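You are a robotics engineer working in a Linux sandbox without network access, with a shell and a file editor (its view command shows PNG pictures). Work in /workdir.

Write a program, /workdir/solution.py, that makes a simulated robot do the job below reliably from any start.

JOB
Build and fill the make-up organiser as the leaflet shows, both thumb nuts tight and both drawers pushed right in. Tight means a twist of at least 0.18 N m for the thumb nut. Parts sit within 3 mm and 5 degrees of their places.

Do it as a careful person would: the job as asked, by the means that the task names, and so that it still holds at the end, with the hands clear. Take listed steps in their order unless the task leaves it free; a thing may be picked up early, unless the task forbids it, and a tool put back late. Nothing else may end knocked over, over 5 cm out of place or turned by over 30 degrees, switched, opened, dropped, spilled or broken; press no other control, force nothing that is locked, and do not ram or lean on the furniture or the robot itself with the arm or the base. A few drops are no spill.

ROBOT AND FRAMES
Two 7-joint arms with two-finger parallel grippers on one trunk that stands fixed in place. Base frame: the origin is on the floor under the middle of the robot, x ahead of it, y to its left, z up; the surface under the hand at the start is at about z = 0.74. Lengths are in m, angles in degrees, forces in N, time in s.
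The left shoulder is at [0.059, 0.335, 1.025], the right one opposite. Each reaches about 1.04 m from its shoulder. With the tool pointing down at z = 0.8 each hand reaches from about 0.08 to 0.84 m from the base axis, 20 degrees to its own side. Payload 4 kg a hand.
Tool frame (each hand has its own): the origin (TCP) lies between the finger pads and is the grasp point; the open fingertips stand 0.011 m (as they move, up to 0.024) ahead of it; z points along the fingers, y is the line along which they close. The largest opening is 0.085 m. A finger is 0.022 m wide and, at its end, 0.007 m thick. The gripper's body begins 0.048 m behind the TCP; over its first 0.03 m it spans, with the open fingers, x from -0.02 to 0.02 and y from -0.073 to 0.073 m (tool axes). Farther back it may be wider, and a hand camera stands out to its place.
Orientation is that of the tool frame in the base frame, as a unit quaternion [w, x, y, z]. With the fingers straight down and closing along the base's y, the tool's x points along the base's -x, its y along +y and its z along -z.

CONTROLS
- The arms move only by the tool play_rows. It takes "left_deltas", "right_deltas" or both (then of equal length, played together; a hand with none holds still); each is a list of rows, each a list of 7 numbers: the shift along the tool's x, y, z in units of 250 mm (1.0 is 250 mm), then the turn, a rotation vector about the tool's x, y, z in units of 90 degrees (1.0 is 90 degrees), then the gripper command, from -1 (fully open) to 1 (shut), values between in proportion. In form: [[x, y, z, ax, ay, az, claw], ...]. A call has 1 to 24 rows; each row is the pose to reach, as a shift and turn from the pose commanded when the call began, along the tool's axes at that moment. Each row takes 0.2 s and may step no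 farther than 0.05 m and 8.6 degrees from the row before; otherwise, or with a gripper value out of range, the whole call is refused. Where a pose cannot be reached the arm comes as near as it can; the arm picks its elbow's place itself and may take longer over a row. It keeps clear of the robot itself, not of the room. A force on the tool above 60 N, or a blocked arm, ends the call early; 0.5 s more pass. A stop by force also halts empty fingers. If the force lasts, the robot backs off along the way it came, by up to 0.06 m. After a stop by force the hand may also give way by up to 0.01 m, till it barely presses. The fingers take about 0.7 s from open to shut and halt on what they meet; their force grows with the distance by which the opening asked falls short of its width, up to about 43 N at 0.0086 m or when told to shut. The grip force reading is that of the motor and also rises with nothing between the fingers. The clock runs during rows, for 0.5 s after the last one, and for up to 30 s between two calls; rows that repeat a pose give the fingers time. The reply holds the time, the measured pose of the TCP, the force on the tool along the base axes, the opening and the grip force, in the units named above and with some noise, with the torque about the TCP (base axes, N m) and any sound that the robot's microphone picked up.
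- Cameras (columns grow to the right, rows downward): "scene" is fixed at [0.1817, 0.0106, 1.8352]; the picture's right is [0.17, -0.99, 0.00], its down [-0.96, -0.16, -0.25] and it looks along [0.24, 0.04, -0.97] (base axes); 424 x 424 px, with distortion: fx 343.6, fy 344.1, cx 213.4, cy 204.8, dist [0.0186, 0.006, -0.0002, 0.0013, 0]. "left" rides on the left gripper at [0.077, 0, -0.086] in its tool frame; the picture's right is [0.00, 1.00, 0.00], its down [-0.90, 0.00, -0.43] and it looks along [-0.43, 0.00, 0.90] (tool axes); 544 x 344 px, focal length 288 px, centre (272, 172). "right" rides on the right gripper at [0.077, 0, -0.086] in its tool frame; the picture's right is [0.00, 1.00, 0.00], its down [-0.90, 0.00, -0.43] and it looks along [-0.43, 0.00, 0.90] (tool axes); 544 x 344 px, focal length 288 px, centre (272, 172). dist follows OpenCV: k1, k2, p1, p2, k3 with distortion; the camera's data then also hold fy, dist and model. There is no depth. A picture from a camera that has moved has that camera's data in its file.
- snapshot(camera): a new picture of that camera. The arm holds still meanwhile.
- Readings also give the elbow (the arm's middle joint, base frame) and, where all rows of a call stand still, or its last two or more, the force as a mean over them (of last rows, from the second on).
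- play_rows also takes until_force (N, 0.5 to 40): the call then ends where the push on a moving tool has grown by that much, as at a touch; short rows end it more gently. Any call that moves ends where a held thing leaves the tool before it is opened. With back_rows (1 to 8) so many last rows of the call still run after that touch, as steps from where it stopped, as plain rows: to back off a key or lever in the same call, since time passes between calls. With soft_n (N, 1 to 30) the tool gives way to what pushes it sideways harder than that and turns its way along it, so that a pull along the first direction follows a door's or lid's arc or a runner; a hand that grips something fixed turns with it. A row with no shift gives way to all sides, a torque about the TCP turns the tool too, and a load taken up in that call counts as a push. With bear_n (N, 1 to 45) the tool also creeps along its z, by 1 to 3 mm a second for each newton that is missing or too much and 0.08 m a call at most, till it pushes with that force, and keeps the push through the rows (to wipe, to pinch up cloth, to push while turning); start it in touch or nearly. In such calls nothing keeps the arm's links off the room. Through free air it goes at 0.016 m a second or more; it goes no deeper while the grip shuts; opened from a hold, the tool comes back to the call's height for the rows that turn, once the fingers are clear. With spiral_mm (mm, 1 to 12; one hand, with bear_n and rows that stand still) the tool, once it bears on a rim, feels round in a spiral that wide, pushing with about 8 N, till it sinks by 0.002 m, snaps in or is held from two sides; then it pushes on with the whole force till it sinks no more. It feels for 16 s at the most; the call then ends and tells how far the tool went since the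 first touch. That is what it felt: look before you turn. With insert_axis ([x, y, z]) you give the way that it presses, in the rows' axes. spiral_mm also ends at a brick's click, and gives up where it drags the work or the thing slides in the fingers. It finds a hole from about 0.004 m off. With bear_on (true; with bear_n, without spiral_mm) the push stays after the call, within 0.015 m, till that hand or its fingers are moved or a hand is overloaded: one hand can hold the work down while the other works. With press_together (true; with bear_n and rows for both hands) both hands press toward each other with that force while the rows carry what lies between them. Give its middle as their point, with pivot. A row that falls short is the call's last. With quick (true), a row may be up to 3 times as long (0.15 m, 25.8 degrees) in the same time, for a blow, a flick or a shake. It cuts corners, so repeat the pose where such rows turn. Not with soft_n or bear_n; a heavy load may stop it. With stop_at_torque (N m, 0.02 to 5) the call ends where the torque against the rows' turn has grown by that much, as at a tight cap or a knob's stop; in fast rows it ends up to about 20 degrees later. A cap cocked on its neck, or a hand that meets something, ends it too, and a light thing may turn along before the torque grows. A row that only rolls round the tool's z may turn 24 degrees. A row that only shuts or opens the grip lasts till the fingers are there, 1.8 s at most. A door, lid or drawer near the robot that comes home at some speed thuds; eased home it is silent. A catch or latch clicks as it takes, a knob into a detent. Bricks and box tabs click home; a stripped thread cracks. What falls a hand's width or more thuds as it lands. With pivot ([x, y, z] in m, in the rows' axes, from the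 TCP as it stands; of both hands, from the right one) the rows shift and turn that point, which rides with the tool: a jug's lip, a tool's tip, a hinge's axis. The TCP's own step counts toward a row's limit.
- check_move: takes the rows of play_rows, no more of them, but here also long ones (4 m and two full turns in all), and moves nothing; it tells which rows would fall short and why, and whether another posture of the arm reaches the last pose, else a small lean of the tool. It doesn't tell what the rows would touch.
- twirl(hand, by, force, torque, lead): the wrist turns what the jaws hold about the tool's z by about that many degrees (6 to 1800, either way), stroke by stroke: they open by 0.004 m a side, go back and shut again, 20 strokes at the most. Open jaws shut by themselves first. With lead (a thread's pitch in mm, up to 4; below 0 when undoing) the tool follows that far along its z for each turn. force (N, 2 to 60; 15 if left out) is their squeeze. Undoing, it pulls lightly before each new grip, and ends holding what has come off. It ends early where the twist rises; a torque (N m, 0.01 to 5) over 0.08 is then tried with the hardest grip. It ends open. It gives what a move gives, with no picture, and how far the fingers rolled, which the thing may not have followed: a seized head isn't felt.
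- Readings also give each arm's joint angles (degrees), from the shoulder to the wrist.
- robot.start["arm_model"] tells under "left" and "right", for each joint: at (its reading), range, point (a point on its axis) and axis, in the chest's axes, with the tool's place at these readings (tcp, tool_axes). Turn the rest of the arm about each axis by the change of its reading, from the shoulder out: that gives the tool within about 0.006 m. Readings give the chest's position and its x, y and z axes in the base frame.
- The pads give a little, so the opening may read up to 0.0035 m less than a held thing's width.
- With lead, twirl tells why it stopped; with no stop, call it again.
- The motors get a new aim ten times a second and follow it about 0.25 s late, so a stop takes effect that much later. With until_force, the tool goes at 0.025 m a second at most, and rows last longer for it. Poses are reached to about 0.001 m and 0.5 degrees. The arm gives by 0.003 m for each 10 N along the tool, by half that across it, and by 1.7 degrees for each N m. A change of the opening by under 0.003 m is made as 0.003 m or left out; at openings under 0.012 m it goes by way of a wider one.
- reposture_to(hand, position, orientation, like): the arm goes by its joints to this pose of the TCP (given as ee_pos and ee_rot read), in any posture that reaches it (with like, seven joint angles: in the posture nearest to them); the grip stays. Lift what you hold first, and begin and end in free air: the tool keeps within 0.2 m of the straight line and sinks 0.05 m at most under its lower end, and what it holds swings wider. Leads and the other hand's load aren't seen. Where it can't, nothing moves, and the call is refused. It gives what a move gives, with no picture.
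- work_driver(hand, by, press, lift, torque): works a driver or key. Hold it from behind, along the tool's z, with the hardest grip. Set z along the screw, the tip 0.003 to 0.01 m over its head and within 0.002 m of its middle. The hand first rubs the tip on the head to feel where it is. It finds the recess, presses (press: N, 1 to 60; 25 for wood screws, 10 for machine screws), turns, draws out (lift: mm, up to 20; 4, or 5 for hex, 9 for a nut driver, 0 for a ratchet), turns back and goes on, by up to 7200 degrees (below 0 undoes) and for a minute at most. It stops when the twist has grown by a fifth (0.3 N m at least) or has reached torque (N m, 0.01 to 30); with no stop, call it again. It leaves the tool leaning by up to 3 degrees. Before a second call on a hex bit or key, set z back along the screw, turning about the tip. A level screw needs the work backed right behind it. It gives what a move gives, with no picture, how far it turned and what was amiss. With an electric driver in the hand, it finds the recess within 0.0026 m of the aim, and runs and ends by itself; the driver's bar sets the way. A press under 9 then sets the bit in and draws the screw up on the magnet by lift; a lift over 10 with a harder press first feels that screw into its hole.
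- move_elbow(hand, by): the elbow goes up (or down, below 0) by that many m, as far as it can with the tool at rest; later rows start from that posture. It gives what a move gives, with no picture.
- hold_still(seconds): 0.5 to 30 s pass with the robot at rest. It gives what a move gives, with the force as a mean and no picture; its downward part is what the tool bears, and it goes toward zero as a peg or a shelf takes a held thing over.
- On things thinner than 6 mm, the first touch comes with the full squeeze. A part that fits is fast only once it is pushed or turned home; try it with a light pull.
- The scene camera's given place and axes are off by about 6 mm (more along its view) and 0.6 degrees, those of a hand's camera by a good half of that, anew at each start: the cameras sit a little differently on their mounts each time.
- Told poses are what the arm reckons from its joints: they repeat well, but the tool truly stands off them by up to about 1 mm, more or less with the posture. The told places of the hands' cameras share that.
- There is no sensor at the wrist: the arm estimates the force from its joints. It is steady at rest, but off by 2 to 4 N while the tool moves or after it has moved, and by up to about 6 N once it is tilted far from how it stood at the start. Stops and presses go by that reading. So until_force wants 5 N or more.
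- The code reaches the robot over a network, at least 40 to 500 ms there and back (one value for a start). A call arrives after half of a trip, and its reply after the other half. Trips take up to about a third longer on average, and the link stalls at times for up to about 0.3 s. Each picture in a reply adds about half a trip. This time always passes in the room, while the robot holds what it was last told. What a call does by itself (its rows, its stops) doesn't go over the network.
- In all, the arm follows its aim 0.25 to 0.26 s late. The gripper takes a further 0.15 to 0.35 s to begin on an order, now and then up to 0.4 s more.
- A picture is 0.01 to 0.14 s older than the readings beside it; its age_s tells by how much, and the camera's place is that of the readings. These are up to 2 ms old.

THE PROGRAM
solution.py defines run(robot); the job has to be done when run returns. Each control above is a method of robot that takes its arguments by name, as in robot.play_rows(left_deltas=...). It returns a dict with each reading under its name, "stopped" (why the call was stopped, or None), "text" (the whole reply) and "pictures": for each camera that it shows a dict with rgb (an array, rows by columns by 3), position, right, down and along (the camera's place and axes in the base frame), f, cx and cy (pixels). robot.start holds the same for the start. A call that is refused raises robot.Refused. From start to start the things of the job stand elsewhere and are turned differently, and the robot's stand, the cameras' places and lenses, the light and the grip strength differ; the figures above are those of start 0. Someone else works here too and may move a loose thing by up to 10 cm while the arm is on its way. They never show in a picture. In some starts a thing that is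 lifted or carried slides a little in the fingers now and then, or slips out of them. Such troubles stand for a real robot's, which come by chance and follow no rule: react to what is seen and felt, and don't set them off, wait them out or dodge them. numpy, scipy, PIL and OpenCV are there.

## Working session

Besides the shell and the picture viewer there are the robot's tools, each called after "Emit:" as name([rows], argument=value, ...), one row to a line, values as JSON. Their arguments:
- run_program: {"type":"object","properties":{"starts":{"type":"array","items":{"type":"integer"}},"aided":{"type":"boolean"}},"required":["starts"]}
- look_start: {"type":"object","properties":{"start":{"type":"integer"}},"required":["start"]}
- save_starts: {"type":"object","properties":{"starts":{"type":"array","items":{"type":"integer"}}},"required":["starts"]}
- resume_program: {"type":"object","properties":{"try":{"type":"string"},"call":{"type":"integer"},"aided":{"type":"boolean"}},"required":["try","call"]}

Start 0 reads:
clock: 0.0
left_ee_pos: [0.5015, 0.2087, 1.0177]
left_ee_rot: [0.0, -0.001, 1.0, 0.0]
left_ft_force: [0.0, 0.0, 0.0]
left_wrist_torque: [0.0, 0.0, 0.0]
left_finger_gap: 0.0851
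left_finger_force: 0.0
left_joint angles: [-8.9, 26.3, -37.2, 83.5, 16.0, 75.6, 150.4]
left_elbow: [0.239, 0.3649, 1.404]
right_ee_pos: [0.5311, -0.3336, 0.9989]
right_ee_rot: [0.001, 0.0, 1.0, 0.0]
right_ft_force: [0.0, 0.0, 0.0]
right_wrist_torque: [0.0, 0.0, 0.0]
right_finger_gap: 0.0851
right_finger_force: 0.1
right_joint angles: [-36.9, 39.4, -66.4, 82.9, 36.1, 81.0, 149.9]
right_elbow: [0.2641, -0.4949, 1.3539]
chest position: [0.0, -0.0001, 1.0249]
chest axes: [[1.0, 0.0004, 0.0], [-0.0004, 1.0, 0.0], [0.0, 0.0, 1.0]]
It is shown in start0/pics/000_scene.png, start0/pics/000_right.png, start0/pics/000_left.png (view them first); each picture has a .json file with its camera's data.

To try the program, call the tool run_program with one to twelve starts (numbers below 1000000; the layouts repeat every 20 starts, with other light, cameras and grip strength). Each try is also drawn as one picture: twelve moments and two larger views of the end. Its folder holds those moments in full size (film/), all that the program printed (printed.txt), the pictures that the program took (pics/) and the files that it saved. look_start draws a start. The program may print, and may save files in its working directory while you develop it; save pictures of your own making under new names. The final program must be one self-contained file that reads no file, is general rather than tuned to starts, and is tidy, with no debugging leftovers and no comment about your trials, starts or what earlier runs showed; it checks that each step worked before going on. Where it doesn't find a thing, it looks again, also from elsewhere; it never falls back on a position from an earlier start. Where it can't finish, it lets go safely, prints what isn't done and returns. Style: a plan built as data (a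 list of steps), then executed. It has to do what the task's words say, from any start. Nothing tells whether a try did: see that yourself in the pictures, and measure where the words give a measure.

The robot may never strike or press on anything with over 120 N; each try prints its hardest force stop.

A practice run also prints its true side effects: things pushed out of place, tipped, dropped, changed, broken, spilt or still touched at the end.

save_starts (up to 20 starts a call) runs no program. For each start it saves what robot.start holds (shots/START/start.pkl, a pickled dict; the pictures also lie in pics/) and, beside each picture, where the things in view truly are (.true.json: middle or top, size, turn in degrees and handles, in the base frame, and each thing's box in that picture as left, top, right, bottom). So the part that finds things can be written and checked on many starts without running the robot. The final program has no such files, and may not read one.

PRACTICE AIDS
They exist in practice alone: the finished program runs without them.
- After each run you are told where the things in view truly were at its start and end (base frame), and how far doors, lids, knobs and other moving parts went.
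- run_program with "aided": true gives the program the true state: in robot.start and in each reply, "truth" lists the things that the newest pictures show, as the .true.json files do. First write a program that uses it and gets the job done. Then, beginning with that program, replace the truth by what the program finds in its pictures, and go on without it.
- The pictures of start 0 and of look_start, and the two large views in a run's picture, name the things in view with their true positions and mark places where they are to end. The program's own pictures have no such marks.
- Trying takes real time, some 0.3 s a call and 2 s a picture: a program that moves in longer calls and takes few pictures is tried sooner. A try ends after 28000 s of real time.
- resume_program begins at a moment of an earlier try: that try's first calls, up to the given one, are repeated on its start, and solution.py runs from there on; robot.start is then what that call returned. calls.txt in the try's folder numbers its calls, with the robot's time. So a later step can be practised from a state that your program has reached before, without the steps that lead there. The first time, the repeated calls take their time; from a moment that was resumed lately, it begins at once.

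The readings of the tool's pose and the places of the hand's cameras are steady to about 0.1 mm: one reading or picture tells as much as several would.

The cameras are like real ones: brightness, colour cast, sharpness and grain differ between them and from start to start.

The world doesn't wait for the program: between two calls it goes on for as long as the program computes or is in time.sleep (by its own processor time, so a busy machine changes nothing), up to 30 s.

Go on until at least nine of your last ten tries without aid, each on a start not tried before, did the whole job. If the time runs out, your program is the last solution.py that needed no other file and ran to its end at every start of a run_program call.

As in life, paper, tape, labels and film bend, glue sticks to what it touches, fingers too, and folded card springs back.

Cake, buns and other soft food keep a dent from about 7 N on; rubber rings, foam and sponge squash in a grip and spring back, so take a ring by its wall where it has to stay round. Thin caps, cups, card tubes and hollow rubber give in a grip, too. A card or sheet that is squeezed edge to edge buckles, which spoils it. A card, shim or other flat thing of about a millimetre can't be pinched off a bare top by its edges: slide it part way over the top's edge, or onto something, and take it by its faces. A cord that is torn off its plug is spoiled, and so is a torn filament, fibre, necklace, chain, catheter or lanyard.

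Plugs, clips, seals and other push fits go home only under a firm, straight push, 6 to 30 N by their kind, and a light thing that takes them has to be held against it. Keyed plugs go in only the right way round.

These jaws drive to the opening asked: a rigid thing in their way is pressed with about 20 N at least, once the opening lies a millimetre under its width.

```bash
cd /workdir; ls -laR . | head -50; cat start0/pics/*.json; nproc; free -g
```

```text
.:
total 16
drwxr-xr-x  4 agent agent 4096 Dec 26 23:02 .
drwxr-xr-x 22 root  root  4096 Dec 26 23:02 ..
drwxr-xr-x  2 agent agent 4096 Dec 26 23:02 pics
drwxr-xr-x  3 agent agent 4096 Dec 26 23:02 start0

./pics:
total 8
drwxr-xr-x 2 agent agent 4096 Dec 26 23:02 .
drwxr-xr-x 4 agent agent 4096 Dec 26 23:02 ..

./start0:
total 12
drwxr-xr-x 3 agent agent 4096 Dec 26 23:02 .
drwxr-xr-x 4 agent agent 4096 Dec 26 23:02 ..
drwxr-xr-x 2 agent agent 4096 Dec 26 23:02 pics

./start0/pics:
total 772
drwxr-xr-x 2 agent agent   4096 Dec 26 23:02 .
drwxr-xr-x 3 agent agent   4096 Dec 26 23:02 ..
-rw-r--r-- 1 agent agent    196 Jan  1  1970 000_left.json
-rw-r--r-- 1 agent agent 268973 Jan  1  1970 000_left.png
-rw-r--r-- 1 agent agent    198 Jan  1  1970 000_right.json
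-rw-r--r-- 1 agent agent 217124 Jan  1  1970 000_right.png
-rw-r--r-- 1 agent agent    275 Jan  1  1970 000_scene.json
-rw-r--r-- 1 agent agent 277618 Jan  1  1970 000_scene.png
{"position": [0.4243, 0.2076, 1.104], "right": [-0.0015, 1.0, -0.0017], "down": [0.9028, 0.0021, 0.4301], "along": [0.4301, -0.0009, -0.9028], "f": 288.3, "cx": 272.0, "cy": 172.0, "age_s": 0.042}{"position": [0.4545, -0.3346, 1.0849], "right": [-0.0004, 1.0, -0.0007], "down": [0.9022, 0.0006, 0.4315], "along": [0.4315, -0.0005, -0.9022], "f": 288.3, "cx": 272.0, "cy": 172.0, "age_s": 0.031}{"position": [0.1817, 0.0106, 1.8352], "right": [0.1702, -0.9854, 0.0], "down": [-0.9552, -0.1649, -0.2456], "along": [0.2421, 0.0418, -0.9694], "f": 343.6, "cx": 213.4, "cy": 204.8, "fy": 344.1, "dist": [0.0186, 0.006, -0.0002, 0.0013, 0], "model": "radial", "age_s": 0.024}2
               total        used        free      shared  buff/cache   available
Mem:               3           0           3           0           0           3
Swap:              0           0           0
```

View /workdir/start0/pics/000_scene.png

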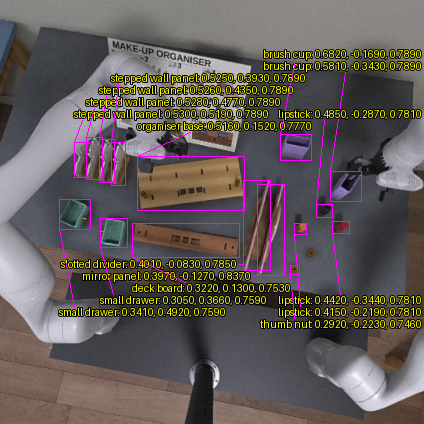

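View /workdir/start0/pics/000_right.png

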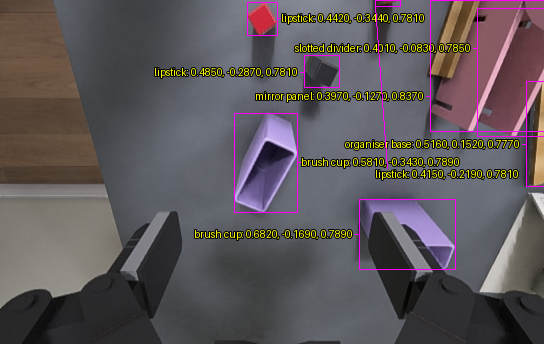

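View /workdir/start0/pics/000_left.png

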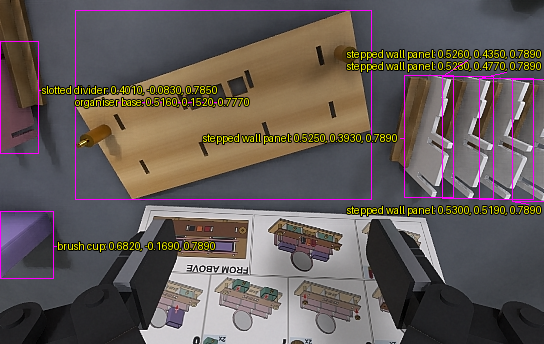

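Emit:
save_starts(starts=[0,1,2,3,4,5,6,7,8,9,10,11,12,13,14,15,16,17,18,19])

```text
shots/0: start.pkl, pics/000_scene.true.json, pics/000_right.true.json, pics/000_left.true.json
shots/1: start.pkl, pics/000_scene.true.json, pics/000_right.true.json, pics/000_left.true.json
shots/2: start.pkl, pics/000_scene.true.json, pics/000_right.true.json, pics/000_left.true.json
shots/3: start.pkl, pics/000_scene.true.json, pics/000_right.true.json, pics/000_left.true.json
shots/4: start.pkl, pics/000_scene.true.json, pics/000_right.true.json, pics/000_left.true.json
shots/5: start.pkl, pics/000_scene.true.json, pics/000_right.true.json, pics/000_left.true.json
shots/6: start.pkl, pics/000_scene.true.json, pics/000_right.true.json, pics/000_left.true.json
shots/7: start.pkl, pics/000_scene.true.json, pics/000_right.true.json, pics/000_left.true.json
shots/8: start.pkl, pics/000_scene.true.json, pics/000_right.true.json, pics/000_left.true.json
shots/9: start.pkl, pics/000_scene.true.json, pics/000_right.true.json, pics/000_left.true.json
shots/10: start.pkl, pics/000_scene.true.json, pics/000_right.true.json, pics/000_left.true.json
shots/11: start.pkl, pics/000_scene.true.json, pics/000_right.true.json, pics/000_left.true.json
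shots/12: start.pkl, pics/000_scene.true.json, pics/000_right.true.json, pics/000_left.true.json
shots/13: start.pkl, pics/000_scene.true.json, pics/000_right.true.json, pics/000_left.true.json
shots/14: start.pkl, pics/000_scene.true.json, pics/000_right.true.json, pics/000_left.true.json
shots/15: start.pkl, pics/000_scene.true.json, pics/000_right.true.json, pics/000_left.true.json
shots/16: start.pkl, pics/000_scene.true.json, pics/000_right.true.json, pics/000_left.true.json
shots/17: start.pkl, pics/000_scene.true.json, pics/000_right.true.json, pics/000_left.true.json
shots/18: start.pkl, pics/000_scene.true.json, pics/000_right.true.json, pics/000_left.true.json
shots/19: start.pkl, pics/000_scene.true.json, pics/000_right.true.json, pics/000_left.true.json
```

```bash
cd /workdir; ls -R shots/0; cat shots/0/pics/000_scene.true.json; echo; python3 -c "
import pickle
s=pickle.load(open('shots/0/start.pkl','rb'))
for k,v in s.items():
    if k!='pictures': print(k, v)
print(s['pictures'].keys(), s['pictures']['left'].keys())
"; python3 -V; python3 -c "import cv2, scipy, numpy; print(cv2.__version__, scipy.__version__, numpy.__version__)"; pip list 2>/dev/null
```

```text
shots/0:
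pics
start.pkl

shots/0/pics:
000_left.json
000_left.png
000_left.true.json
000_right.json
000_right.png
000_right.true.json
000_scene.json
000_scene.png
000_scene.true.json
{"time_s": 0.0, "things": [{"name": "organiser base", "centre": [0.516, 0.152, 0.777], "size": [0.34, 0.14, 0.073], "yaw": -72.0, "tilt": 0, "foot_top_z": [0.74, 0.813], "box": [137, 156, 244, 210]}, {"name": "stepped wall panel", "centre": [0.53, 0.519, 0.789], "size": [0.005, 0.122, 0.082], "yaw": -92.0, "tilt": 0, "foot_top_z": [0.748, 0.83], "box": [74, 142, 91, 177]}, {"name": "stepped wall panel", "centre": [0.528, 0.477, 0.789], "size": [0.005, 0.122, 0.082], "yaw": -92.0, "tilt": 0, "foot_top_z": [0.748, 0.83], "box": [86, 137, 102, 179]}, {"name": "stepped wall panel", "centre": [0.526, 0.435, 0.789], "size": [0.005, 0.122, 0.082], "yaw": -92.0, "tilt": 0, "foot_top_z": [0.748, 0.83], "box": [99, 139, 114, 182]}, {"name": "stepped wall panel", "centre": [0.525, 0.393, 0.789], "size": [0.005, 0.122, 0.082], "yaw": -92.0, "tilt": 0, "foot_top_z": [0.748, 0.83], "box": [111, 142, 125, 185]}, {"name": "slotted divider", "centre": [0.401, -0.083, 0.785], "size": [0.284, 0.005, 0.075], "yaw": 174.0, "tilt": 0, "foot_top_z": [0.748, 0.823], "box": [243, 180, 270, 270]}, {"name": "mirror panel", "centre": [0.397, -0.127, 0.837], "size": [0.284, 0.005, 0.178], "yaw": 174.0, "tilt": 0, "foot_top_z": [0.748, 0.926], "box": [257, 184, 284, 275]}, {"name": "deck board", "centre": [0.322, 0.13, 0.753], "size": [0.336, 0.057, 0.005], "yaw": -89.0, "tilt": 0, "foot_top_z": [0.751, 0.756], "box": [132, 223, 239, 257]}, {"name": "small drawer", "centre": [0.305, 0.366, 0.759], "size": [0.079, 0.073, 0.038], "yaw": -179.0, "tilt": 0, "foot_top_z": [0.74, 0.778], "box": [100, 218, 127, 247]}, {"name": "brush cup",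 "centre": [0.581, -0.343, 0.789], "size": [0.078, 0.036, 0.098], "yaw": 154.0, "tilt": 0, "foot_top_z": [0.74, 0.838], "box": [330, 171, 361, 201]}, {"name": "small drawer", "centre": [0.341, 0.492, 0.759], "size": [0.079, 0.073, 0.038], "yaw": -13.0, "tilt": 0, "foot_top_z": [0.74, 0.778], "box": [59, 199, 90, 229]}, {"name": "brush cup", "centre": [0.682, -0.169, 0.789], "size": [0.078, 0.036, 0.098], "yaw": 88.0, "tilt": 0, "foot_top_z": [0.74, 0.838], "box": [280, 134, 311, 160]}, {"name": "lipstick", "centre": [0.442, -0.344, 0.781], "size": [0.018, 0.018, 0.082], "yaw": -57.0, "tilt": 0, "foot_top_z": [0.74, 0.822], "box": [332, 221, 349, 233]}, {"name": "lipstick", "centre": [0.415, -0.219, 0.781], "size": [0.018, 0.018, 0.082], "yaw": -77.0, "tilt": 0, "foot_top_z": [0.74, 0.822], "box": [294, 223, 306, 234]}, {"name": "lipstick", "centre": [0.485, -0.287, 0.781], "size": [0.018, 0.018, 0.082], "yaw": -112.0, "tilt": 0, "foot_top_z": [0.74, 0.822], "box": [316, 204, 332, 217]}, {"name": "thumb nut", "centre": [0.292, -0.223, 0.746], "size": [0.026, 0.025, 0.013], "yaw": -7.0, "tilt": 0, "foot_top_z": [0.74, 0.753], "box": [290, 265, 299, 274]}]}
stopped None
text clock: 0.0
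left_ee_pos: [0.5015, 0.2087, 1.0177]
left_ee_rot: [0.0, -0.001, 1.0, 0.0]
left_ft_force: [0.0, 0.0, 0.0]
left_wrist_torque: [0.0, 0.0, 0.0]
left_finger_gap: 0.0851
left_finger_force: 0.0
left_joint angles: [-8.9, 26.3, -37.2, 83.5, 16.0, 75.6, 150.4]
left_elbow: [0.239, 0.3649, 1.404]
right_ee_pos: [0.5311, -0.3336, 0.9989]
right_ee_rot: [0.001, 0.0, 1.0, 0.0]
right_ft_force: [0.0, 0.0, 0.0]
right_wrist_torque: [0.0, 0.0, 0.0]
right_finger_gap: 0.0851
right_finger_force: 0.1
right_joint angles: [-36.9, 39.4, -66.4, 82.9, 36.1, 81.0, 149.9]
right_elbow: [0.2641, -0.4949, 1.3539]
chest position: [0.0, -0.0001, 1.0249]
chest axes: [[1.0, 0.0004, 0.0], [-0.0004, 1.0, 0.0], [0.0, 0.0, 1.0]]
clock 0.0
left_ee_pos [0.5015, 0.2087, 1.0177]
left_ee_rot [0.0, -0.001, 1.0, 0.0]
left_ft_force [0.0, 0.0, 0.0]
left_wrist_torque [0.0, 0.0, 0.0]
left_finger_gap 0.0851
left_finger_force 0.0
left_joint angles [-8.9, 26.3, -37.2, 83.5, 16.0, 75.6, 150.4]
left_elbow [0.239, 0.3649, 1.404]
right_ee_pos [0.5311, -0.3336, 0.9989]
right_ee_rot [0.001, 0.0, 1.0, 0.0]
right_ft_force [0.0, 0.0, 0.0]
right_wrist_torque [0.0, 0.0, 0.0]
right_finger_gap 0.0851
right_finger_force 0.1
right_joint angles [-36.9, 39.4, -66.4, 82.9, 36.1, 81.0, 149.9]
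right_elbow [0.2641, -0.4949, 1.3539]
chest position [0.0, -0.0001, 1.0249]
chest axes [[1.0, 0.0004, 0.0], [-0.0004, 1.0, 0.0], [0.0, 0.0, 1.0]]
arm_model {'left': {'at': [-8.85, 26.27, -37.25, 83.54, 16.02, 75.57, 150.42], 'range': [[-175.0, 175.0], [-126.0, 126.0], [-175.0, 175.0], [2.0, 145.0], [-175.0, 175.0], [-117.0, 117.0], [-175.0, 175.0]], 'point': [[0.06, 0.33, -0.1284], [0.0592, 0.3353, 0.0], [0.1502, 0.3559, 0.1887], [0.2396, 0.3647, 0.379], [0.4125, 0.2597, 0.3288], [0.5017, 0.2089, 0.3024], [0.5016, 0.2087, 0.1349]], 'axis': [[0.0, 0.0, -1.0], [-0.1539, 0.9881, 0.0], [0.4373, 0.0681, 0.8967], [0.4138, 0.8701, -0.2679], [0.8426, -0.4774, -0.2492], [0.4928, 0.8701, -0.0006], [-0.0003, -0.0005, -1.0]], 'slides': [False, False, False, False, False, False, False], 'tcp': [0.5015, 0.2086, -0.0071], 'tool_axes': [[-1.0, -0.0009, 0.0003], [-0.0009, 1.0, -0.0005], [-0.0003, -0.0005, -1.0]]}, 'right': {'at': [-36.91, 39.36, -66.44, 82.86, 36.07, 80.98, 149.88], 'range': [[-175.0, 175.0], [-126.0, 126.0], [-175.0, 175.0], [2.0, 145.0], [-175.0, 175.0], [-117.0, 117.0], [-175.0, 175.0]], 'point': [[0.06, -0.33, -0.1284], [0.0568, -0.3343, 0.0], [0.1596, -0.4195, 0.1627], [0.2642, -0.4949, 0.329], [0.4402, -0.3869, 0.3003], [0.5307, -0.3342, 0.2838], [0.5308, -0.334, 0.1164]], 'axis': [[0.0, 0.0, 1.0], [0.6006, 0.7995, 0.0], [-0.5071, 0.3809, -0.7731], [-0.3265, 0.7452, 0.5814], [-0.8545, -0.4957, 0.1555], [-0.5019, 0.865, -0.0004], [-0.0012, -0.0003, 1.0]], 'slides': [False, False, False, False, False, False, False], 'tcp': [0.531, -0.334, -0.0257], 'tool_axes': [[-1.0, 0.0, -0.0012], [0.0, 1.0, 0.0003], [0.0012, 0.0003, -1.0]]}}
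dict_keys(['scene', 'right', 'left']) dict_keys(['position', 'right', 'down', 'along', 'f', 'cx', 'cy', 'age_s', 'rgb'])
Python 3.13.15
4.12.0 1.16.1 2.3.5
```

```bash
cd /workdir; mkdir -p tmp; cat > summ.py <<'E'
import json,glob
for s in range(20):
    T={}
    for c in ['scene','left','right']:
        for t in json.load(open(f'shots/{s}/pics/000_{c}.true.json'))['things']:
            T[(t['name'],tuple(t['centre']))]=t
    print('---',s)
    for k in sorted(T):
        t=T[k]
        extra={a:b for a,b in t.items() if a not in('name','centre','size','yaw','tilt','foot_top_z','box')}
        print('  ',t['name'],t['centre'],t['size'],t['yaw'],t['tilt'],t['foot_top_z'],extra or '')
E
python3 summ.py | head -130
python3 -c "
from PIL import Image
ims=[Image.open(f'shots/{s}/pics/000_scene.png') for s in range(20)]
print([i.size for i in ims])
for k in range(2):
    W=Image.new('RGB',(424*4,424*3))
    for i,im in enumerate(ims[k*12:k*12+12]): W.paste(im,(424*(i%4),424*(i//4)))
    W.save(f'tmp/scenes{k}.png')
"
```

```text
--- 0
   brush cup [0.581, -0.343, 0.789] [0.078, 0.036, 0.098] 154.0 0 [0.74, 0.838] 
   brush cup [0.682, -0.169, 0.789] [0.078, 0.036, 0.098] 88.0 0 [0.74, 0.838] 
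   deck board [0.322, 0.13, 0.753] [0.336, 0.057, 0.005] -89.0 0 [0.751, 0.756] 
   lipstick [0.415, -0.219, 0.781] [0.018, 0.018, 0.082] -77.0 0 [0.74, 0.822] 
   lipstick [0.442, -0.344, 0.781] [0.018, 0.018, 0.082] -57.0 0 [0.74, 0.822] 
   lipstick [0.485, -0.287, 0.781] [0.018, 0.018, 0.082] -112.0 0 [0.74, 0.822] 
   mirror panel [0.397, -0.127, 0.837] [0.284, 0.005, 0.178] 174.0 0 [0.748, 0.926] 
   organiser base [0.516, 0.152, 0.777] [0.34, 0.14, 0.073] -72.0 0 [0.74, 0.813] 
   slotted divider [0.401, -0.083, 0.785] [0.284, 0.005, 0.075] 174.0 0 [0.748, 0.823] 
   small drawer [0.305, 0.366, 0.759] [0.079, 0.073, 0.038] -179.0 0 [0.74, 0.778] 
   small drawer [0.341, 0.492, 0.759] [0.079, 0.073, 0.038] -13.0 0 [0.74, 0.778] 
   stepped wall panel [0.525, 0.393, 0.789] [0.005, 0.122, 0.082] -92.0 0 [0.748, 0.83] 
   stepped wall panel [0.526, 0.435, 0.789] [0.005, 0.122, 0.082] -92.0 0 [0.748, 0.83] 
   stepped wall panel [0.528, 0.477, 0.789] [0.005, 0.122, 0.082] -92.0 0 [0.748, 0.83] 
   stepped wall panel [0.53, 0.519, 0.789] [0.005, 0.122, 0.082] -92.0 0 [0.748, 0.83] 
   thumb nut [0.292, -0.223, 0.746] [0.026, 0.025, 0.013] -7.0 0 [0.74, 0.753] 
--- 1
   brush cup [0.437, -0.275, 0.789] [0.078, 0.036, 0.098] -94.0 0 [0.74, 0.838] 
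   brush cup [0.639, -0.262, 0.789] [0.078, 0.036, 0.098] -158.0 0 [0.74, 0.838] 
   deck board [0.395, 0.11, 0.753] [0.336, 0.057, 0.005] -85.0 0 [0.751, 0.756] 
   lipstick [0.448, -0.342, 0.781] [0.018, 0.018, 0.082] -86.0 0 [0.74, 0.822] 
   lipstick [0.549, -0.286, 0.781] [0.018, 0.018, 0.082] -87.0 0 [0.74, 0.822] 
   lipstick [0.582, -0.354, 0.781] [0.018, 0.018, 0.082] -108.0 0 [0.74, 0.822] 
   mirror panel [0.513, -0.188, 0.837] [0.284, 0.005, 0.178] 176.0 0 [0.748, 0.926] 
   organiser base [0.599, 0.084, 0.777] [0.34, 0.14, 0.073] 105.0 0 [0.74, 0.813] 
   slotted divider [0.516, -0.144, 0.785] [0.284, 0.005, 0.075] 176.0 0 [0.748, 0.823] 
   small drawer [0.412, 0.506, 0.759] [0.079, 0.073, 0.038] -35.0 0 [0.74, 0.778] 
   small drawer [0.453, 0.369, 0.759] [0.079, 0.073, 0.038] -154.0 0 [0.74, 0.778] 
   stepped wall panel [0.588, 0.328, 0.789] [0.005, 0.122, 0.082] -118.0 0 [0.748, 0.83] 
   stepped wall panel [0.608, 0.365, 0.789] [0.005, 0.122, 0.082] -118.0 0 [0.748, 0.83] 
   stepped wall panel [0.628, 0.402, 0.789] [0.005, 0.122, 0.082] -118.0 0 [0.748, 0.83] 
   stepped wall panel [0.648, 0.439, 0.789] [0.005, 0.122, 0.082] -118.0 0 [0.748, 0.83] 
   thumb nut [0.378, -0.237, 0.746] [0.026, 0.025, 0.013] 46.0 0 [0.74, 0.753] 
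--- 2
   brush cup [0.514, -0.288, 0.789] [0.078, 0.036, 0.098] -27.0 0 [0.74, 0.838] 
   brush cup [0.702, -0.27, 0.789] [0.078, 0.036, 0.098] -32.0 0 [0.74, 0.838] 
   deck board [0.335, 0.126, 0.753] [0.336, 0.057, 0.005] -89.0 0 [0.751, 0.756] 
   lipstick [0.367, -0.343, 0.781] [0.018, 0.018, 0.082] -64.0 0 [0.74, 0.822] 
   lipstick [0.41, -0.241, 0.781] [0.018, 0.018, 0.082] -86.0 0 [0.74, 0.822] 
   lipstick [0.489, -0.359, 0.781] [0.018, 0.018, 0.082] -86.0 0 [0.74, 0.822] 
   mirror panel [0.5, -0.197, 0.837] [0.284, 0.005, 0.178] -180.0 0 [0.748, 0.926] 
   organiser base [0.532, 0.052, 0.777] [0.34, 0.14, 0.073] -90.0 0 [0.74, 0.813] 
   slotted divider [0.5, -0.153, 0.785] [0.284, 0.005, 0.075] -180.0 0 [0.748, 0.823] 
   small drawer [0.357, 0.433, 0.759] [0.079, 0.073, 0.038] 150.0 0 [0.74, 0.778] 
   small drawer [0.496, 0.343, 0.759] [0.079, 0.073, 0.038] -49.0 0 [0.74, 0.778] 
   stepped wall panel [0.631, 0.476, 0.789] [0.005, 0.122, 0.082] -81.0 0 [0.748, 0.83] 
   stepped wall panel [0.637, 0.435, 0.789] [0.005, 0.122, 0.082] -81.0 0 [0.748, 0.83] 
   stepped wall panel [0.644, 0.393, 0.789] [0.005, 0.122, 0.082] -81.0 0 [0.748, 0.83] 
   stepped wall panel [0.65, 0.352, 0.789] [0.005, 0.122, 0.082] -81.0 0 [0.748, 0.83] 
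   thumb nut [0.343, -0.238, 0.746] [0.026, 0.025, 0.013] -25.0 0 [0.74, 0.753] 
--- 3
   brush cup [0.402, -0.458, 0.789] [0.078, 0.036, 0.098] -68.0 0 [0.74, 0.838] 
   brush cup [0.616, -0.385, 0.789] [0.078, 0.036, 0.098] -137.0 0 [0.74, 0.838] 
   deck board [0.381, -0.064, 0.753] [0.336, 0.057, 0.005] -92.0 0 [0.751, 0.756] 
   lipstick [0.422, -0.362, 0.781] [0.018, 0.018, 0.082] -58.0 0 [0.74, 0.822] 
   lipstick [0.489, -0.362, 0.781] [0.018, 0.018, 0.082] -96.0 0 [0.74, 0.822] 
   lipstick [0.538, -0.394, 0.781] [0.018, 0.018, 0.082] -70.0 0 [0.74, 0.822] 
   mirror panel [0.57, -0.299, 0.837] [0.284, 0.005, 0.178] -180.0 0 [0.748, 0.926] 
   organiser base [0.594, -0.019, 0.777] [0.34, 0.14, 0.073] -104.0 0 [0.74, 0.813] 
   slotted divider [0.57, -0.255, 0.785] [0.284, 0.005, 0.075] -180.0 0 [0.748, 0.823] 
   small drawer [0.462, 0.319, 0.759] [0.079, 0.073, 0.038] -110.0 0 [0.74, 0.778] 
   small drawer [0.574, 0.494, 0.759] [0.079, 0.073, 0.038] -147.0 0 [0.74, 0.778] 
   stepped wall panel [0.591, 0.342, 0.789] [0.005, 0.122, 0.082] -72.0 0 [0.748, 0.83] 
   stepped wall panel [0.604, 0.302, 0.789] [0.005, 0.122, 0.082] -72.0 0 [0.748, 0.83] 
   stepped wall panel [0.617, 0.262, 0.789] [0.005, 0.122, 0.082] -72.0 0 [0.748, 0.83] 
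   stepped wall panel [0.63, 0.222, 0.789] [0.005, 0.122, 0.082] -72.0 0 [0.748, 0.83] 
   thumb nut [0.367, -0.324, 0.746] [0.026, 0.025, 0.013] -106.0 0 [0.74, 0.753] 
--- 4
   brush cup [0.454, -0.241, 0.789] [0.078, 0.036, 0.098] -32.0 0 [0.74, 0.838] 
   brush cup [0.576, -0.219, 0.789] [0.078, 0.036, 0.098] -165.0 0 [0.74, 0.838] 
   deck board [0.298, 0.187, 0.753] [0.336, 0.057, 0.005] -88.0 0 [0.751, 0.756] 
   lipstick [0.231, -0.169, 0.781] [0.018, 0.018, 0.082] -114.0 0 [0.74, 0.822] 
   lipstick [0.329, -0.233, 0.781] [0.018, 0.018, 0.082] -52.0 0 [0.74, 0.822] 
   lipstick [0.376, -0.182, 0.781] [0.018, 0.018, 0.082] -93.0 0 [0.74, 0.822] 
   mirror panel [0.439, -0.09, 0.837] [0.284, 0.005, 0.178] -175.0 0 [0.748, 0.926] 
   organiser base [0.469, 0.204, 0.777] [0.34, 0.14, 0.073] -83.0 0 [0.74, 0.813] 
   slotted divider [0.436, -0.046, 0.785] [0.284, 0.005, 0.075] -175.0 0 [0.748, 0.823] 
   small drawer [0.319, 0.444, 0.759] [0.079, 0.073, 0.038] -85.0 0 [0.74, 0.778] 
   small drawer [0.337, 0.66, 0.759] [0.079, 0.073, 0.038] 44.0 0 [0.74, 0.778] 
   stepped wall panel [0.562, 0.555, 0.789] [0.005, 0.122, 0.082] -77.0 0 [0.748, 0.83] 
   stepped wall panel [0.571, 0.514, 0.789] [0.005, 0.122, 0.082] -77.0 0 [0.748, 0.83] 
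   stepped wall panel [0.58, 0.473, 0.789] [0.005, 0.122, 0.082] -77.0 0 [0.748, 0.83] 
   stepped wall panel [0.59, 0.432, 0.789] [0.005, 0.122, 0.082] -77.0 0 [0.748, 0.83] 
   thumb nut [0.429, -0.149, 0.746] [0.026, 0.025, 0.013] 4.0 0 [0.74, 0.753] 
--- 5
   brush cup [0.721, -0.321, 0.789] [0.078, 0.036, 0.098] 37.0 0 [0.74, 0.838] 
   brush cup [0.817, -0.223, 0.789] [0.078, 0.036, 0.098] 118.0 0 [0.74, 0.838] 
   deck board [0.45, 0.185, 0.753] [0.336, 0.057, 0.005] -95.0 0 [0.751, 0.756] 
   lipstick [0.428, -0.182, 0.781] [0.018, 0.018, 0.082] -90.0 0 [0.74, 0.822] 
   lipstick [0.521, -0.201, 0.781] [0.018, 0.018, 0.082] -64.0 0 [0.74, 0.822] 
   lipstick [0.669, -0.187, 0.781] [0.018, 0.018, 0.082] -104.0 0 [0.74, 0.822] 
   mirror panel [0.656, -0.103, 0.837] [0.284, 0.005, 0.178] 176.0 0 [0.748, 0.926] 
   organiser base [0.649, 0.168, 0.777] [0.34, 0.14, 0.073] -68.0 0 [0.74, 0.813] 
   slotted divider [0.659, -0.059, 0.785] [0.284, 0.005, 0.075] 176.0 0 [0.748, 0.823] 
   small drawer [0.473, 0.571, 0.759] [0.079, 0.073, 0.038] -92.0 0 [0.74, 0.778] 
   small drawer [0.504, 0.459, 0.759] [0.079, 0.073, 0.038] -87.0 0 [0.74, 0.778] 
   stepped wall panel [0.622, 0.585, 0.789] [0.005, 0.122, 0.082] -87.0 0 [0.748, 0.83] 
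   stepped wall panel [0.624, 0.543, 0.789] [0.005, 0.122, 0.082] -87.0 0 [0.748, 0.83] 
   stepped wall panel [0.626, 0.501, 0.789] [0.005, 0.122, 0.082] -87.0 0 [0.748, 0.83] 
   stepped wall panel [0.629, 0.459, 0.789] [0.005, 0.122, 0.082] -87.0 0 [0.748, 0.83] 
   thumb nut [0.587, -0.193, 0.746] [0.026, 0.025, 0.013] 49.0 0 [0.74, 0.753] 
--- 6
   brush cup [0.505, -0.419, 0.789] [0.078, 0.036, 0.098] -24.0 0 [0.74, 0.838] 
   brush cup [0.771, -0.318, 0.789] [0.078, 0.036, 0.098] -121.0 0 [0.74, 0.838] 
   deck board [0.516, 0.115, 0.753] [0.336, 0.057, 0.005] -97.0 0 [0.751, 0.756] 
   lipstick [0.513, -0.288, 0.781] [0.018, 0.018, 0.082] -70.0 0 [0.74, 0.822] 
   lipstick [0.591, -0.213, 0.781] [0.018, 0.018, 0.082] -104.0 0 [0.74, 0.822] 
   lipstick [0.613, -0.296, 0.781] [0.018, 0.018, 0.082] -68.0 0 [0.74, 0.822] 
   mirror panel [0.639, -0.148, 0.837] [0.284, 0.005, 0.178] 173.0 0 [0.748, 0.926] 
   organiser base [0.686, 0.127, 0.777] [0.34, 0.14, 0.073] -82.0 0 [0.74, 0.813] 
   slotted divider [0.644, -0.104, 0.785] [0.284, 0.005, 0.075] 173.0 0 [0.748, 0.823] 
   small drawer [0.51, 0.447, 0.759] [0.079, 0.073, 0.038] -15.0 0 [0.74, 0.778] 
   small drawer [0.59, 0.605, 0.759] [0.079, 0.073, 0.038] -150.0 0 [0.74, 0.778] 
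   stepped wall panel [0.633, 0.364, 0.789] [0.005, 0.122, 0.082] -99.0 0 [0.748, 0.83] 
   stepped wall panel [0.639, 0.406, 0.789] [0.005, 0.122, 0.082] -99.0 0 [0.748, 0.83] 
   stepped wall panel [0.646, 0.447, 0.789] [0.005, 0.122, 0.082] -99.0 0 [0.748, 0.83] 
   stepped wall panel [0.652, 0.489, 0.789] [0.005, 0.122, 0.082] -99.0 0 [0.748, 0.83] 
   thumb nut [0.661, -0.231, 0.746] [0.026, 0.025, 0.013] 114.0 0 [0.74, 0.753] 
--- 7
   brush cup [0.382, -0.548, 0.789] [0.078, 0.036, 0.098] 81.0 0 [0.74, 0.838] 
   brush cup [0.495, -0.506, 0.789] [0.078, 0.036, 0.098] 29.0 0 [0.74, 0.838] 
   deck board [0.32, -0.02, 0.753] [0.336, 0.057, 0.005] -78.0 0 [0.751, 0.756] 
   lipstick [0.271, -0.409, 0.781] [0.018, 0.018, 0.082] -52.0 0 [0.74, 0.822] 
   lipstick [0.404, -0.399, 0.781] [0.018, 0.018, 0.082] -99.0 0 [0.74, 0.822] 
   lipstick [0.477, -0.411, 0.781] [0.018, 0.018, 0.082] -108.0 0 [0.74, 0.822] 
   mirror panel [0.413, -0.293, 0.837] [0.284, 0.005, 0.178] 177.0 0 [0.748, 0.926] 
   organiser base [0.488, 0.0, 0.777] [0.34, 0.14, 0.073] 93.0 0 [0.74, 0.813] 
   slotted divider [0.415, -0.249, 0.785] [0.284, 0.005, 0.075] 177.0 0 [0.748, 0.823] 
   small drawer [0.321, 0.382, 0.759] [0.079, 0.073, 0.038] 147.0 0 [0.74, 0.778] 
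[(424, 424), (424, 424), (424, 424), (424, 424), (424, 424), (424, 424), (424, 424), (424, 424), (424, 424), (424, 424), (424, 424), (424, 424), (424, 424), (424, 424), (424, 424), (424, 424), (424, 424), (424, 424), (424, 424), (424, 424)]Traceback (most recent call last):
  File "/workdir/summ.py", line 11, in <module>
    print('  ',t['name'],t['centre'],t['size'],t['yaw'],t['tilt'],t['foot_top_z'],extra or '')
    ~~~~~^^^^^^^^^^^^^^^^^^^^^^^^^^^^^^^^^^^^^^^^^^^^^^^^^^^^^^^^^^^^^^^^^^^^^^^^^^^^^^^^^^^^^
BrokenPipeError: [Errno 32] Broken pipe
```

View /workdir/tmp/scenes0.png

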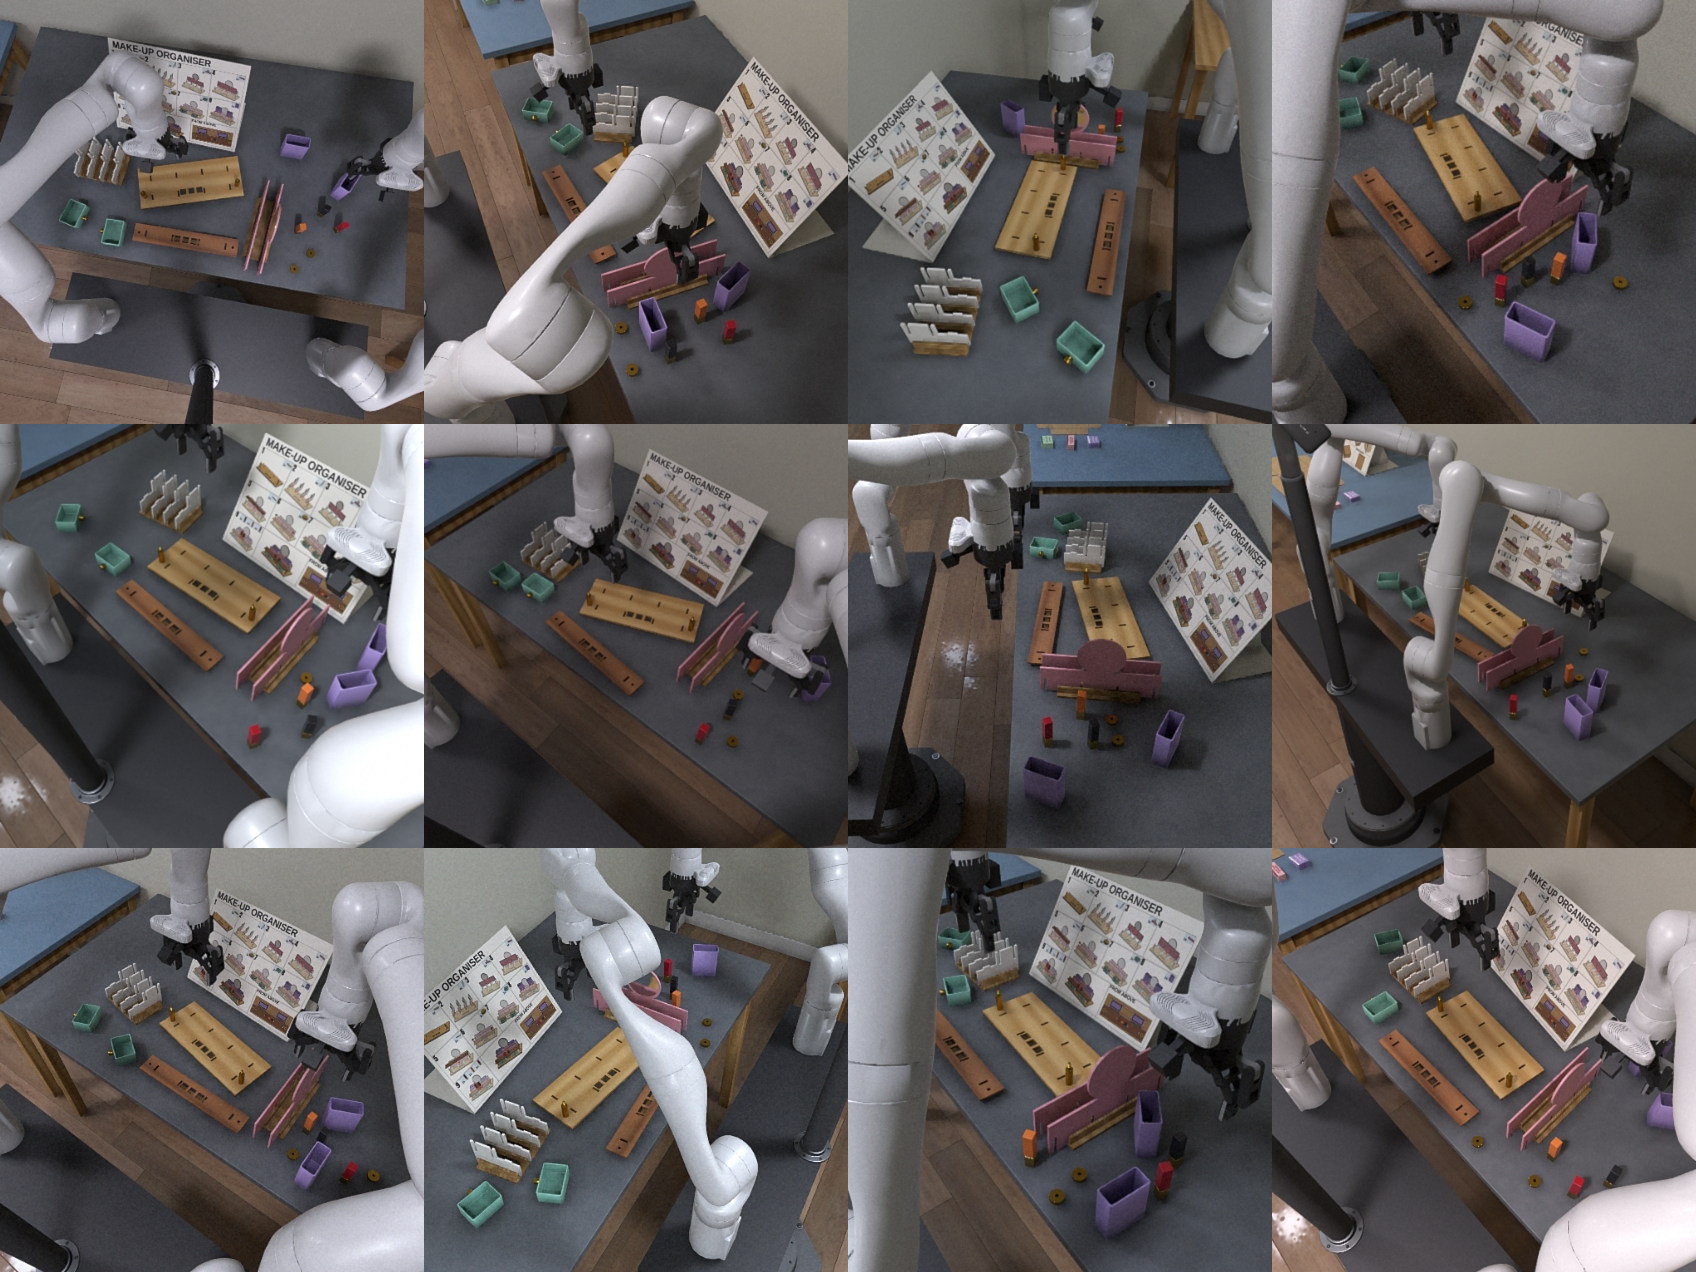

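```bash
cd /workdir; cat > summ.py <<'E'
import json,glob,pickle
for s in range(20):
    T={}
    for c in ['scene','left','right']:
        for t in json.load(open(f'shots/{s}/pics/000_{c}.true.json'))['things']:
            T[(t['name'],tuple(t['centre']))]=t
    st=pickle.load(open(f'shots/{s}/start.pkl','rb'))
    out={}
    for k in sorted(T):
        t=T[k]
        out.setdefault(t['name'].split()[-1],[]).append('%d,%d/%d'%(t['centre'][0]*1000,t['centre'][1]*1000,t['yaw']))
    out['panel']=[out['panel'][0],out['panel'][1]]
    print(s,' '.join(k+':'+' '.join(v) for k,v in out.items() if k not in('divider',)), 'z0',t['foot_top_z'][0])
    print('    L',st['left_ee_pos'],st['left_ee_rot'],'R',st['right_ee_pos'],st['right_ee_rot'],'ch',st['chest position'],st['chest axes'][0], 'f',st['pictures']['left']['f'],st['pictures']['left']['rgb'].shape, list(st['pictures']['left'].keys())[7:])
E
python3 summ.py
```

```text
0 cup:581,-343/154 682,-169/88 board:322,130/-89 lipstick:415,-219/-77 442,-344/-57 485,-287/-112 panel:397,-127/174 525,393/-92 base:516,152/-72 drawer:305,366/-179 341,492/-13 nut:292,-223/-7 z0 0.74
    L [0.5015, 0.2087, 1.0177] [0.0, -0.001, 1.0, 0.0] R [0.5311, -0.3336, 0.9989] [0.001, 0.0, 1.0, 0.0] ch [0.0, -0.0001, 1.0249] [1.0, 0.0004, 0.0] f 288.3 (344, 544, 3) ['age_s', 'rgb']
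1 cup:437,-275/-94 639,-262/-158 board:395,110/-85 lipstick:448,-342/-86 549,-286/-87 582,-354/-108 panel:513,-188/176 588,328/-118 base:599,84/105 drawer:412,506/-35 453,369/-154 nut:378,-237/46 z0 0.74
    L [0.4405, 0.1298, 1.0475] [0.0, 0.0, 1.0, 0.0] R [0.4592, -0.2916, 1.069] [0.001, 0.0, 1.0, 0.0] ch [0.0002, -0.0001, 1.0249] [1.0, 0.0004, 0.0] f 288.3 (344, 544, 3) ['age_s', 'rgb']
2 cup:514,-288/-27 702,-270/-32 board:335,126/-89 lipstick:367,-343/-64 410,-241/-86 489,-359/-86 panel:500,-197/-180 631,476/-81 base:532,52/-90 drawer:357,433/150 496,343/-49 nut:343,-238/-25 z0 0.74
    L [0.4418, 0.1281, 1.0474] [0.0, 0.0, 1.0, 0.0] R [0.5344, -0.3289, 0.9895] [0.0, -0.001, 1.0, 0.0] ch [-0.0, -0.0002, 1.0247] [1.0, 0.0004, 0.0] f 288.3 (344, 544, 3) ['age_s', 'rgb']
3 cup:402,-458/-68 616,-385/-137 board:381,-64/-92 lipstick:422,-362/-58 489,-362/-96 538,-394/-70 panel:570,-299/-180 591,342/-72 base:594,-19/-104 drawer:462,319/-110 574,494/-147 nut:367,-324/-106 z0 0.74
    L [0.5434, -0.008, 1.0896] [0.0, -0.001, 1.0, 0.0] R [0.5448, -0.4048, 1.0053] [0.001, -0.001, 1.0, -0.002] ch [0.0, 0.0, 1.0249] [1.0, 0.0004, 0.0] f 288.3 (344, 544, 3) ['age_s', 'rgb']
4 cup:454,-241/-32 576,-219/-165 board:298,187/-88 lipstick:231,-169/-114 329,-233/-52 376,-182/-93 panel:439,-90/-175 562,555/-77 base:469,204/-83 drawer:319,444/-85 337,660/44 nut:429,-149/4 z0 0.74
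    L [0.5011, 0.2879, 1.0669] [-0.001, -0.001, 1.0, -0.001] R [0.4213, -0.1836, 1.0843] [0.0, 0.0, 1.0, 0.0] ch [-0.0, -0.0002, 1.0249] [1.0, 0.0, 0.0] f 288.3 (344, 544, 3) ['age_s', 'rgb']
5 cup:721,-321/37 817,-223/118 board:450,185/-95 lipstick:428,-182/-90 521,-201/-64 669,-187/-104 panel:656,-103/176 622,585/-87 base:649,168/-68 drawer:473,571/-92 504,459/-87 nut:587,-193/49 z0 0.74
    L [0.5099, 0.1889, 1.0223] [0.001, 0.0, 1.0, 0.0] R [0.4846, -0.2463, 1.0511] [0.0, 0.0, 1.0, 0.0] ch [0.0002, -0.0, 1.0248] [1.0, 0.0004, 0.0] f 288.3 (344, 544, 3) ['age_s', 'rgb']
6 cup:505,-419/-24 771,-318/-121 board:516,115/-97 lipstick:513,-288/-70 591,-213/-104 613,-296/-68 panel:639,-148/173 633,364/-99 base:686,127/-82 drawer:510,447/-15 590,605/-150 nut:661,-231/114 z0 0.74
    L [0.4488, 0.1006, 1.0332] [0.0, 0.0, 1.0, 0.0] R [0.4181, -0.1918, 1.0782] [0.001, 0.0, 1.0, 0.001] ch [-0.0, -0.0, 1.0247] [1.0, 0.0, 0.0] f 288.3 (344, 544, 3) ['age_s', 'rgb']
7 cup:382,-548/81 495,-506/29 board:320,-20/-78 lipstick:271,-409/-52 404,-399/-99 477,-411/-108 panel:413,-293/177 483,274/-110 base:488,0/93 drawer:321,382/147 343,228/85 nut:616,-334/163 z0 0.74
    L [0.3743, 0.0401, 1.0264] [0.001, 0.0, 1.0, 0.0] R [0.4812, -0.4226, 1.0055] [0.001, -0.001, 1.0, 0.0] ch [-0.0001, -0.0001, 1.0249] [1.0, 0.0004, 0.0] f 288.3 (344, 544, 3) ['age_s', 'rgb']
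8 cup:416,-341/177 575,-341/-66 board:432,19/-91 lipstick:453,-414/-87 496,-328/-101 514,-286/-100 panel:557,-233/179 587,317/-102 base:597,68/-103 drawer:422,268/-125 452,448/-159 nut:435,-288/8 z0 0.74
    L [0.5383, 0.0735, 1.0726] [0.001, -0.002, 1.0, -0.001] R [0.4688, -0.2746, 1.082] [0.0, 0.0, 1.0, 0.0] ch [0.0001, -0.0, 1.0249] [1.0, 0.0004, 0.0] f 288.3 (344, 544, 3) ['age_s', 'rgb']
9 cup:456,-468/26 687,-276/-29 board:349,90/-87 lipstick:446,-254/-100 482,-310/-85 536,-373/-95 panel:525,-196/-179 556,425/-83 base:514,72/-99 drawer:428,401/113 535,518/78 nut:313,-180/58 z0 0.74
    L [0.5387, 0.0724, 1.0533] [0.0, -0.002, 1.0, -0.001] R [0.4605, -0.2888, 1.0411] [0.0, 0.0, 1.0, 0.0] ch [0.0, -0.0001, 1.0248] [1.0, 0.0004, 0.0] f 288.3 (344, 544, 3) ['age_s', 'rgb']
10 cup:423,-332/178 566,-238/51 board:397,192/-91 lipstick:369,-154/-56 509,-338/-111 572,-307/-94 panel:545,-159/-180 621,382/-90 base:574,106/-93 drawer:496,389/-109 610,616/-54 nut:419,-229/-75 z0 0.74
    L [0.4451, 0.1156, 1.0516] [0.0, 0.0, 1.0, -0.001] R [0.5141, -0.3594, 1.0111] [0.001, -0.001, 1.0, 0.0] ch [-0.0, -0.0, 1.0249] [1.0, 0.0, 0.0] f 288.3 (344, 544, 3) ['age_s', 'rgb']
11 cup:637,-299/127 730,-173/164 board:297,176/-89 lipstick:349,-268/-72 377,-183/-85 423,-305/-77 panel:476,-118/-177 492,398/-92 base:474,161/-95 drawer:336,439/179 515,650/158 nut:275,-45/130 z0 0.74
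    L [0.4342, 0.151, 1.0868] [0.0, 0.0, 1.0, 0.0] R [0.5007, -0.2118, 0.9988] [0.001, 0.0, 1.0, 0.001] ch [0.0001, -0.0001, 1.0248] [1.0, 0.0004, 0.0] f 288.3 (344, 544, 3) ['age_s', 'rgb']
12 cup:457,75/-45 552,-228/-130 board:339,132/-95 lipstick:403,-175/-71 437,-237/-87 449,-168/-88 panel:574,-115/175 633,535/-84 base:596,194/-89 drawer:413,376/123 600,634/-176 nut:350,-172/-14 z0 0.74
    L [0.4544, 0.2983, 1.0463] [0.001, -0.001, 1.0, -0.001] R [0.5147, -0.1741, 1.0089] [0.0, 0.0, 1.0, 0.0] ch [-0.0001, 0.0001, 1.0249] [1.0, 0.0004, 0.0] f 288.3 (344, 544, 3) ['age_s', 'rgb']
13 cup:540,-394/-93 544,-263/126 board:345,131/-93 lipstick:408,-338/-73 439,-212/-101 442,-297/-62 panel:500,-147/-180 570,494/-58 base:517,116/-83 drawer:350,422/-9 433,615/-120 nut:321,-155/128 z0 0.74
    L [0.4228, 0.1809, 1.0874] [0.0, -0.001, 1.0, 0.0] R [0.4759, -0.2626, 1.0149] [0.0, 0.0, 1.0, -0.001] ch [-0.0, -0.0, 1.0247] [1.0, 0.0004, 0.0] f 288.3 (344, 544, 3) ['age_s', 'rgb']
14 cup:544,-349/72 827,-123/19 board:413,83/-87 lipstick:452,-261/-113 577,-254/-118 621,-354/-83 panel:554,-184/176 607,368/-106 base:582,89/-89 drawer:417,523/46 464,391/22 nut:623,-257/125 z0 0.74
    L [0.4267, 0.1716, 1.0944] [0.0, -0.001, 1.0, 0.0] R [0.4631, -0.2845, 1.0325] [0.0, 0.0, 1.0, 0.0] ch [-0.0002, -0.0003, 1.0248] [1.0, 0.0004, 0.0] f 288.3 (344, 544, 3) ['age_s', 'rgb']
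15 cup:561,-514/20 837,-502/110 board:451,-35/-83 lipstick:433,-390/-53 465,-337/-66 503,-369/-83 panel:602,-302/-180 700,335/-65 base:668,-37/85 drawer:474,433/-76 531,284/-103 nut:591,-386/-24 z0 0.74
    L [0.3764, 0.0092, 1.0232] [0.001, 0.0, 1.0, 0.0] R [0.436, -0.3251, 1.057] [0.001, 0.0, 1.0, 0.0] ch [-0.0001, -0.0, 1.0247] [1.0, 0.0004, 0.0] f 288.3 (344, 544, 3) ['age_s', 'rgb']
16 cup:391,-476/94 710,-303/99 board:413,67/-92 lipstick:510,-283/-67 542,-384/-82 559,-318/-73 panel:504,-212/-180 652,300/-93 base:559,81/-95 drawer:391,362/161 457,477/-56 nut:327,-215/175 z0 0.74
    L [0.5131, 0.1787, 1.0017] [0.0, -0.001, 1.0, 0.0] R [0.4845, -0.2462, 1.0537] [0.001, 0.0, 1.0, 0.0] ch [0.0001, 0.0003, 1.0247] [1.0, 0.0004, 0.0] f 288.3 (344, 544, 3) ['age_s', 'rgb']
17 cup:389,-549/-3 556,-438/-73 board:250,36/-92 lipstick:267,-304/-58 400,-325/-74 465,-427/-122 panel:343,-238/173 487,439/-73 base:461,42/-93 drawer:284,300/101 332,429/-102 nut:271,-379/180 z0 0.74
    L [0.3762, -0.0157, 0.9948] [0.0, -0.001, 1.0, 0.0] R [0.425, -0.4769, 1.0872] [0.0, 0.001, 1.0, 0.0] ch [-0.0, 0.0001, 1.0249] [1.0, 0.0, 0.0] f 288.3 (344, 544, 3) ['age_s', 'rgb']
18 cup:601,-327/-78 691,51/81 board:442,38/-90 lipstick:381,-304/-76 545,-362/-120 555,-403/-75 panel:508,-240/173 666,434/-89 base:568,33/-93 drawer:432,462/18 504,314/-85 nut:441,-317/70 z0 0.74
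    L [0.4501, 0.096, 1.0563] [0.001, -0.002, 1.0, -0.001] R [0.4487, -0.3066, 1.0372] [0.001, 0.0, 1.0, 0.0] ch [0.0, -0.0, 1.0248] [1.0, 0.0004, 0.0] f 288.3 (344, 544, 3) ['age_s', 'rgb']
19 cup:654,-361/-139 688,-263/-118 board:417,101/-94 lipstick:385,-215/-104 435,-218/-61 560,-274/-66 panel:537,-153/177 616,503/-69 base:614,147/-102 drawer:415,358/-9 504,503/-88 nut:362,-157/110 z0 0.74
    L [0.5054, 0.1992, 1.0255] [0.001, -0.001, 1.0, 0.0] R [0.5037, -0.2048, 1.0001] [0.001, 0.0, 1.0, 0.001] ch [-0.0001, -0.0001, 1.0248] [1.0, 0.0004, 0.0] f 288.3 (344, 544, 3) ['age_s', 'rgb']
```

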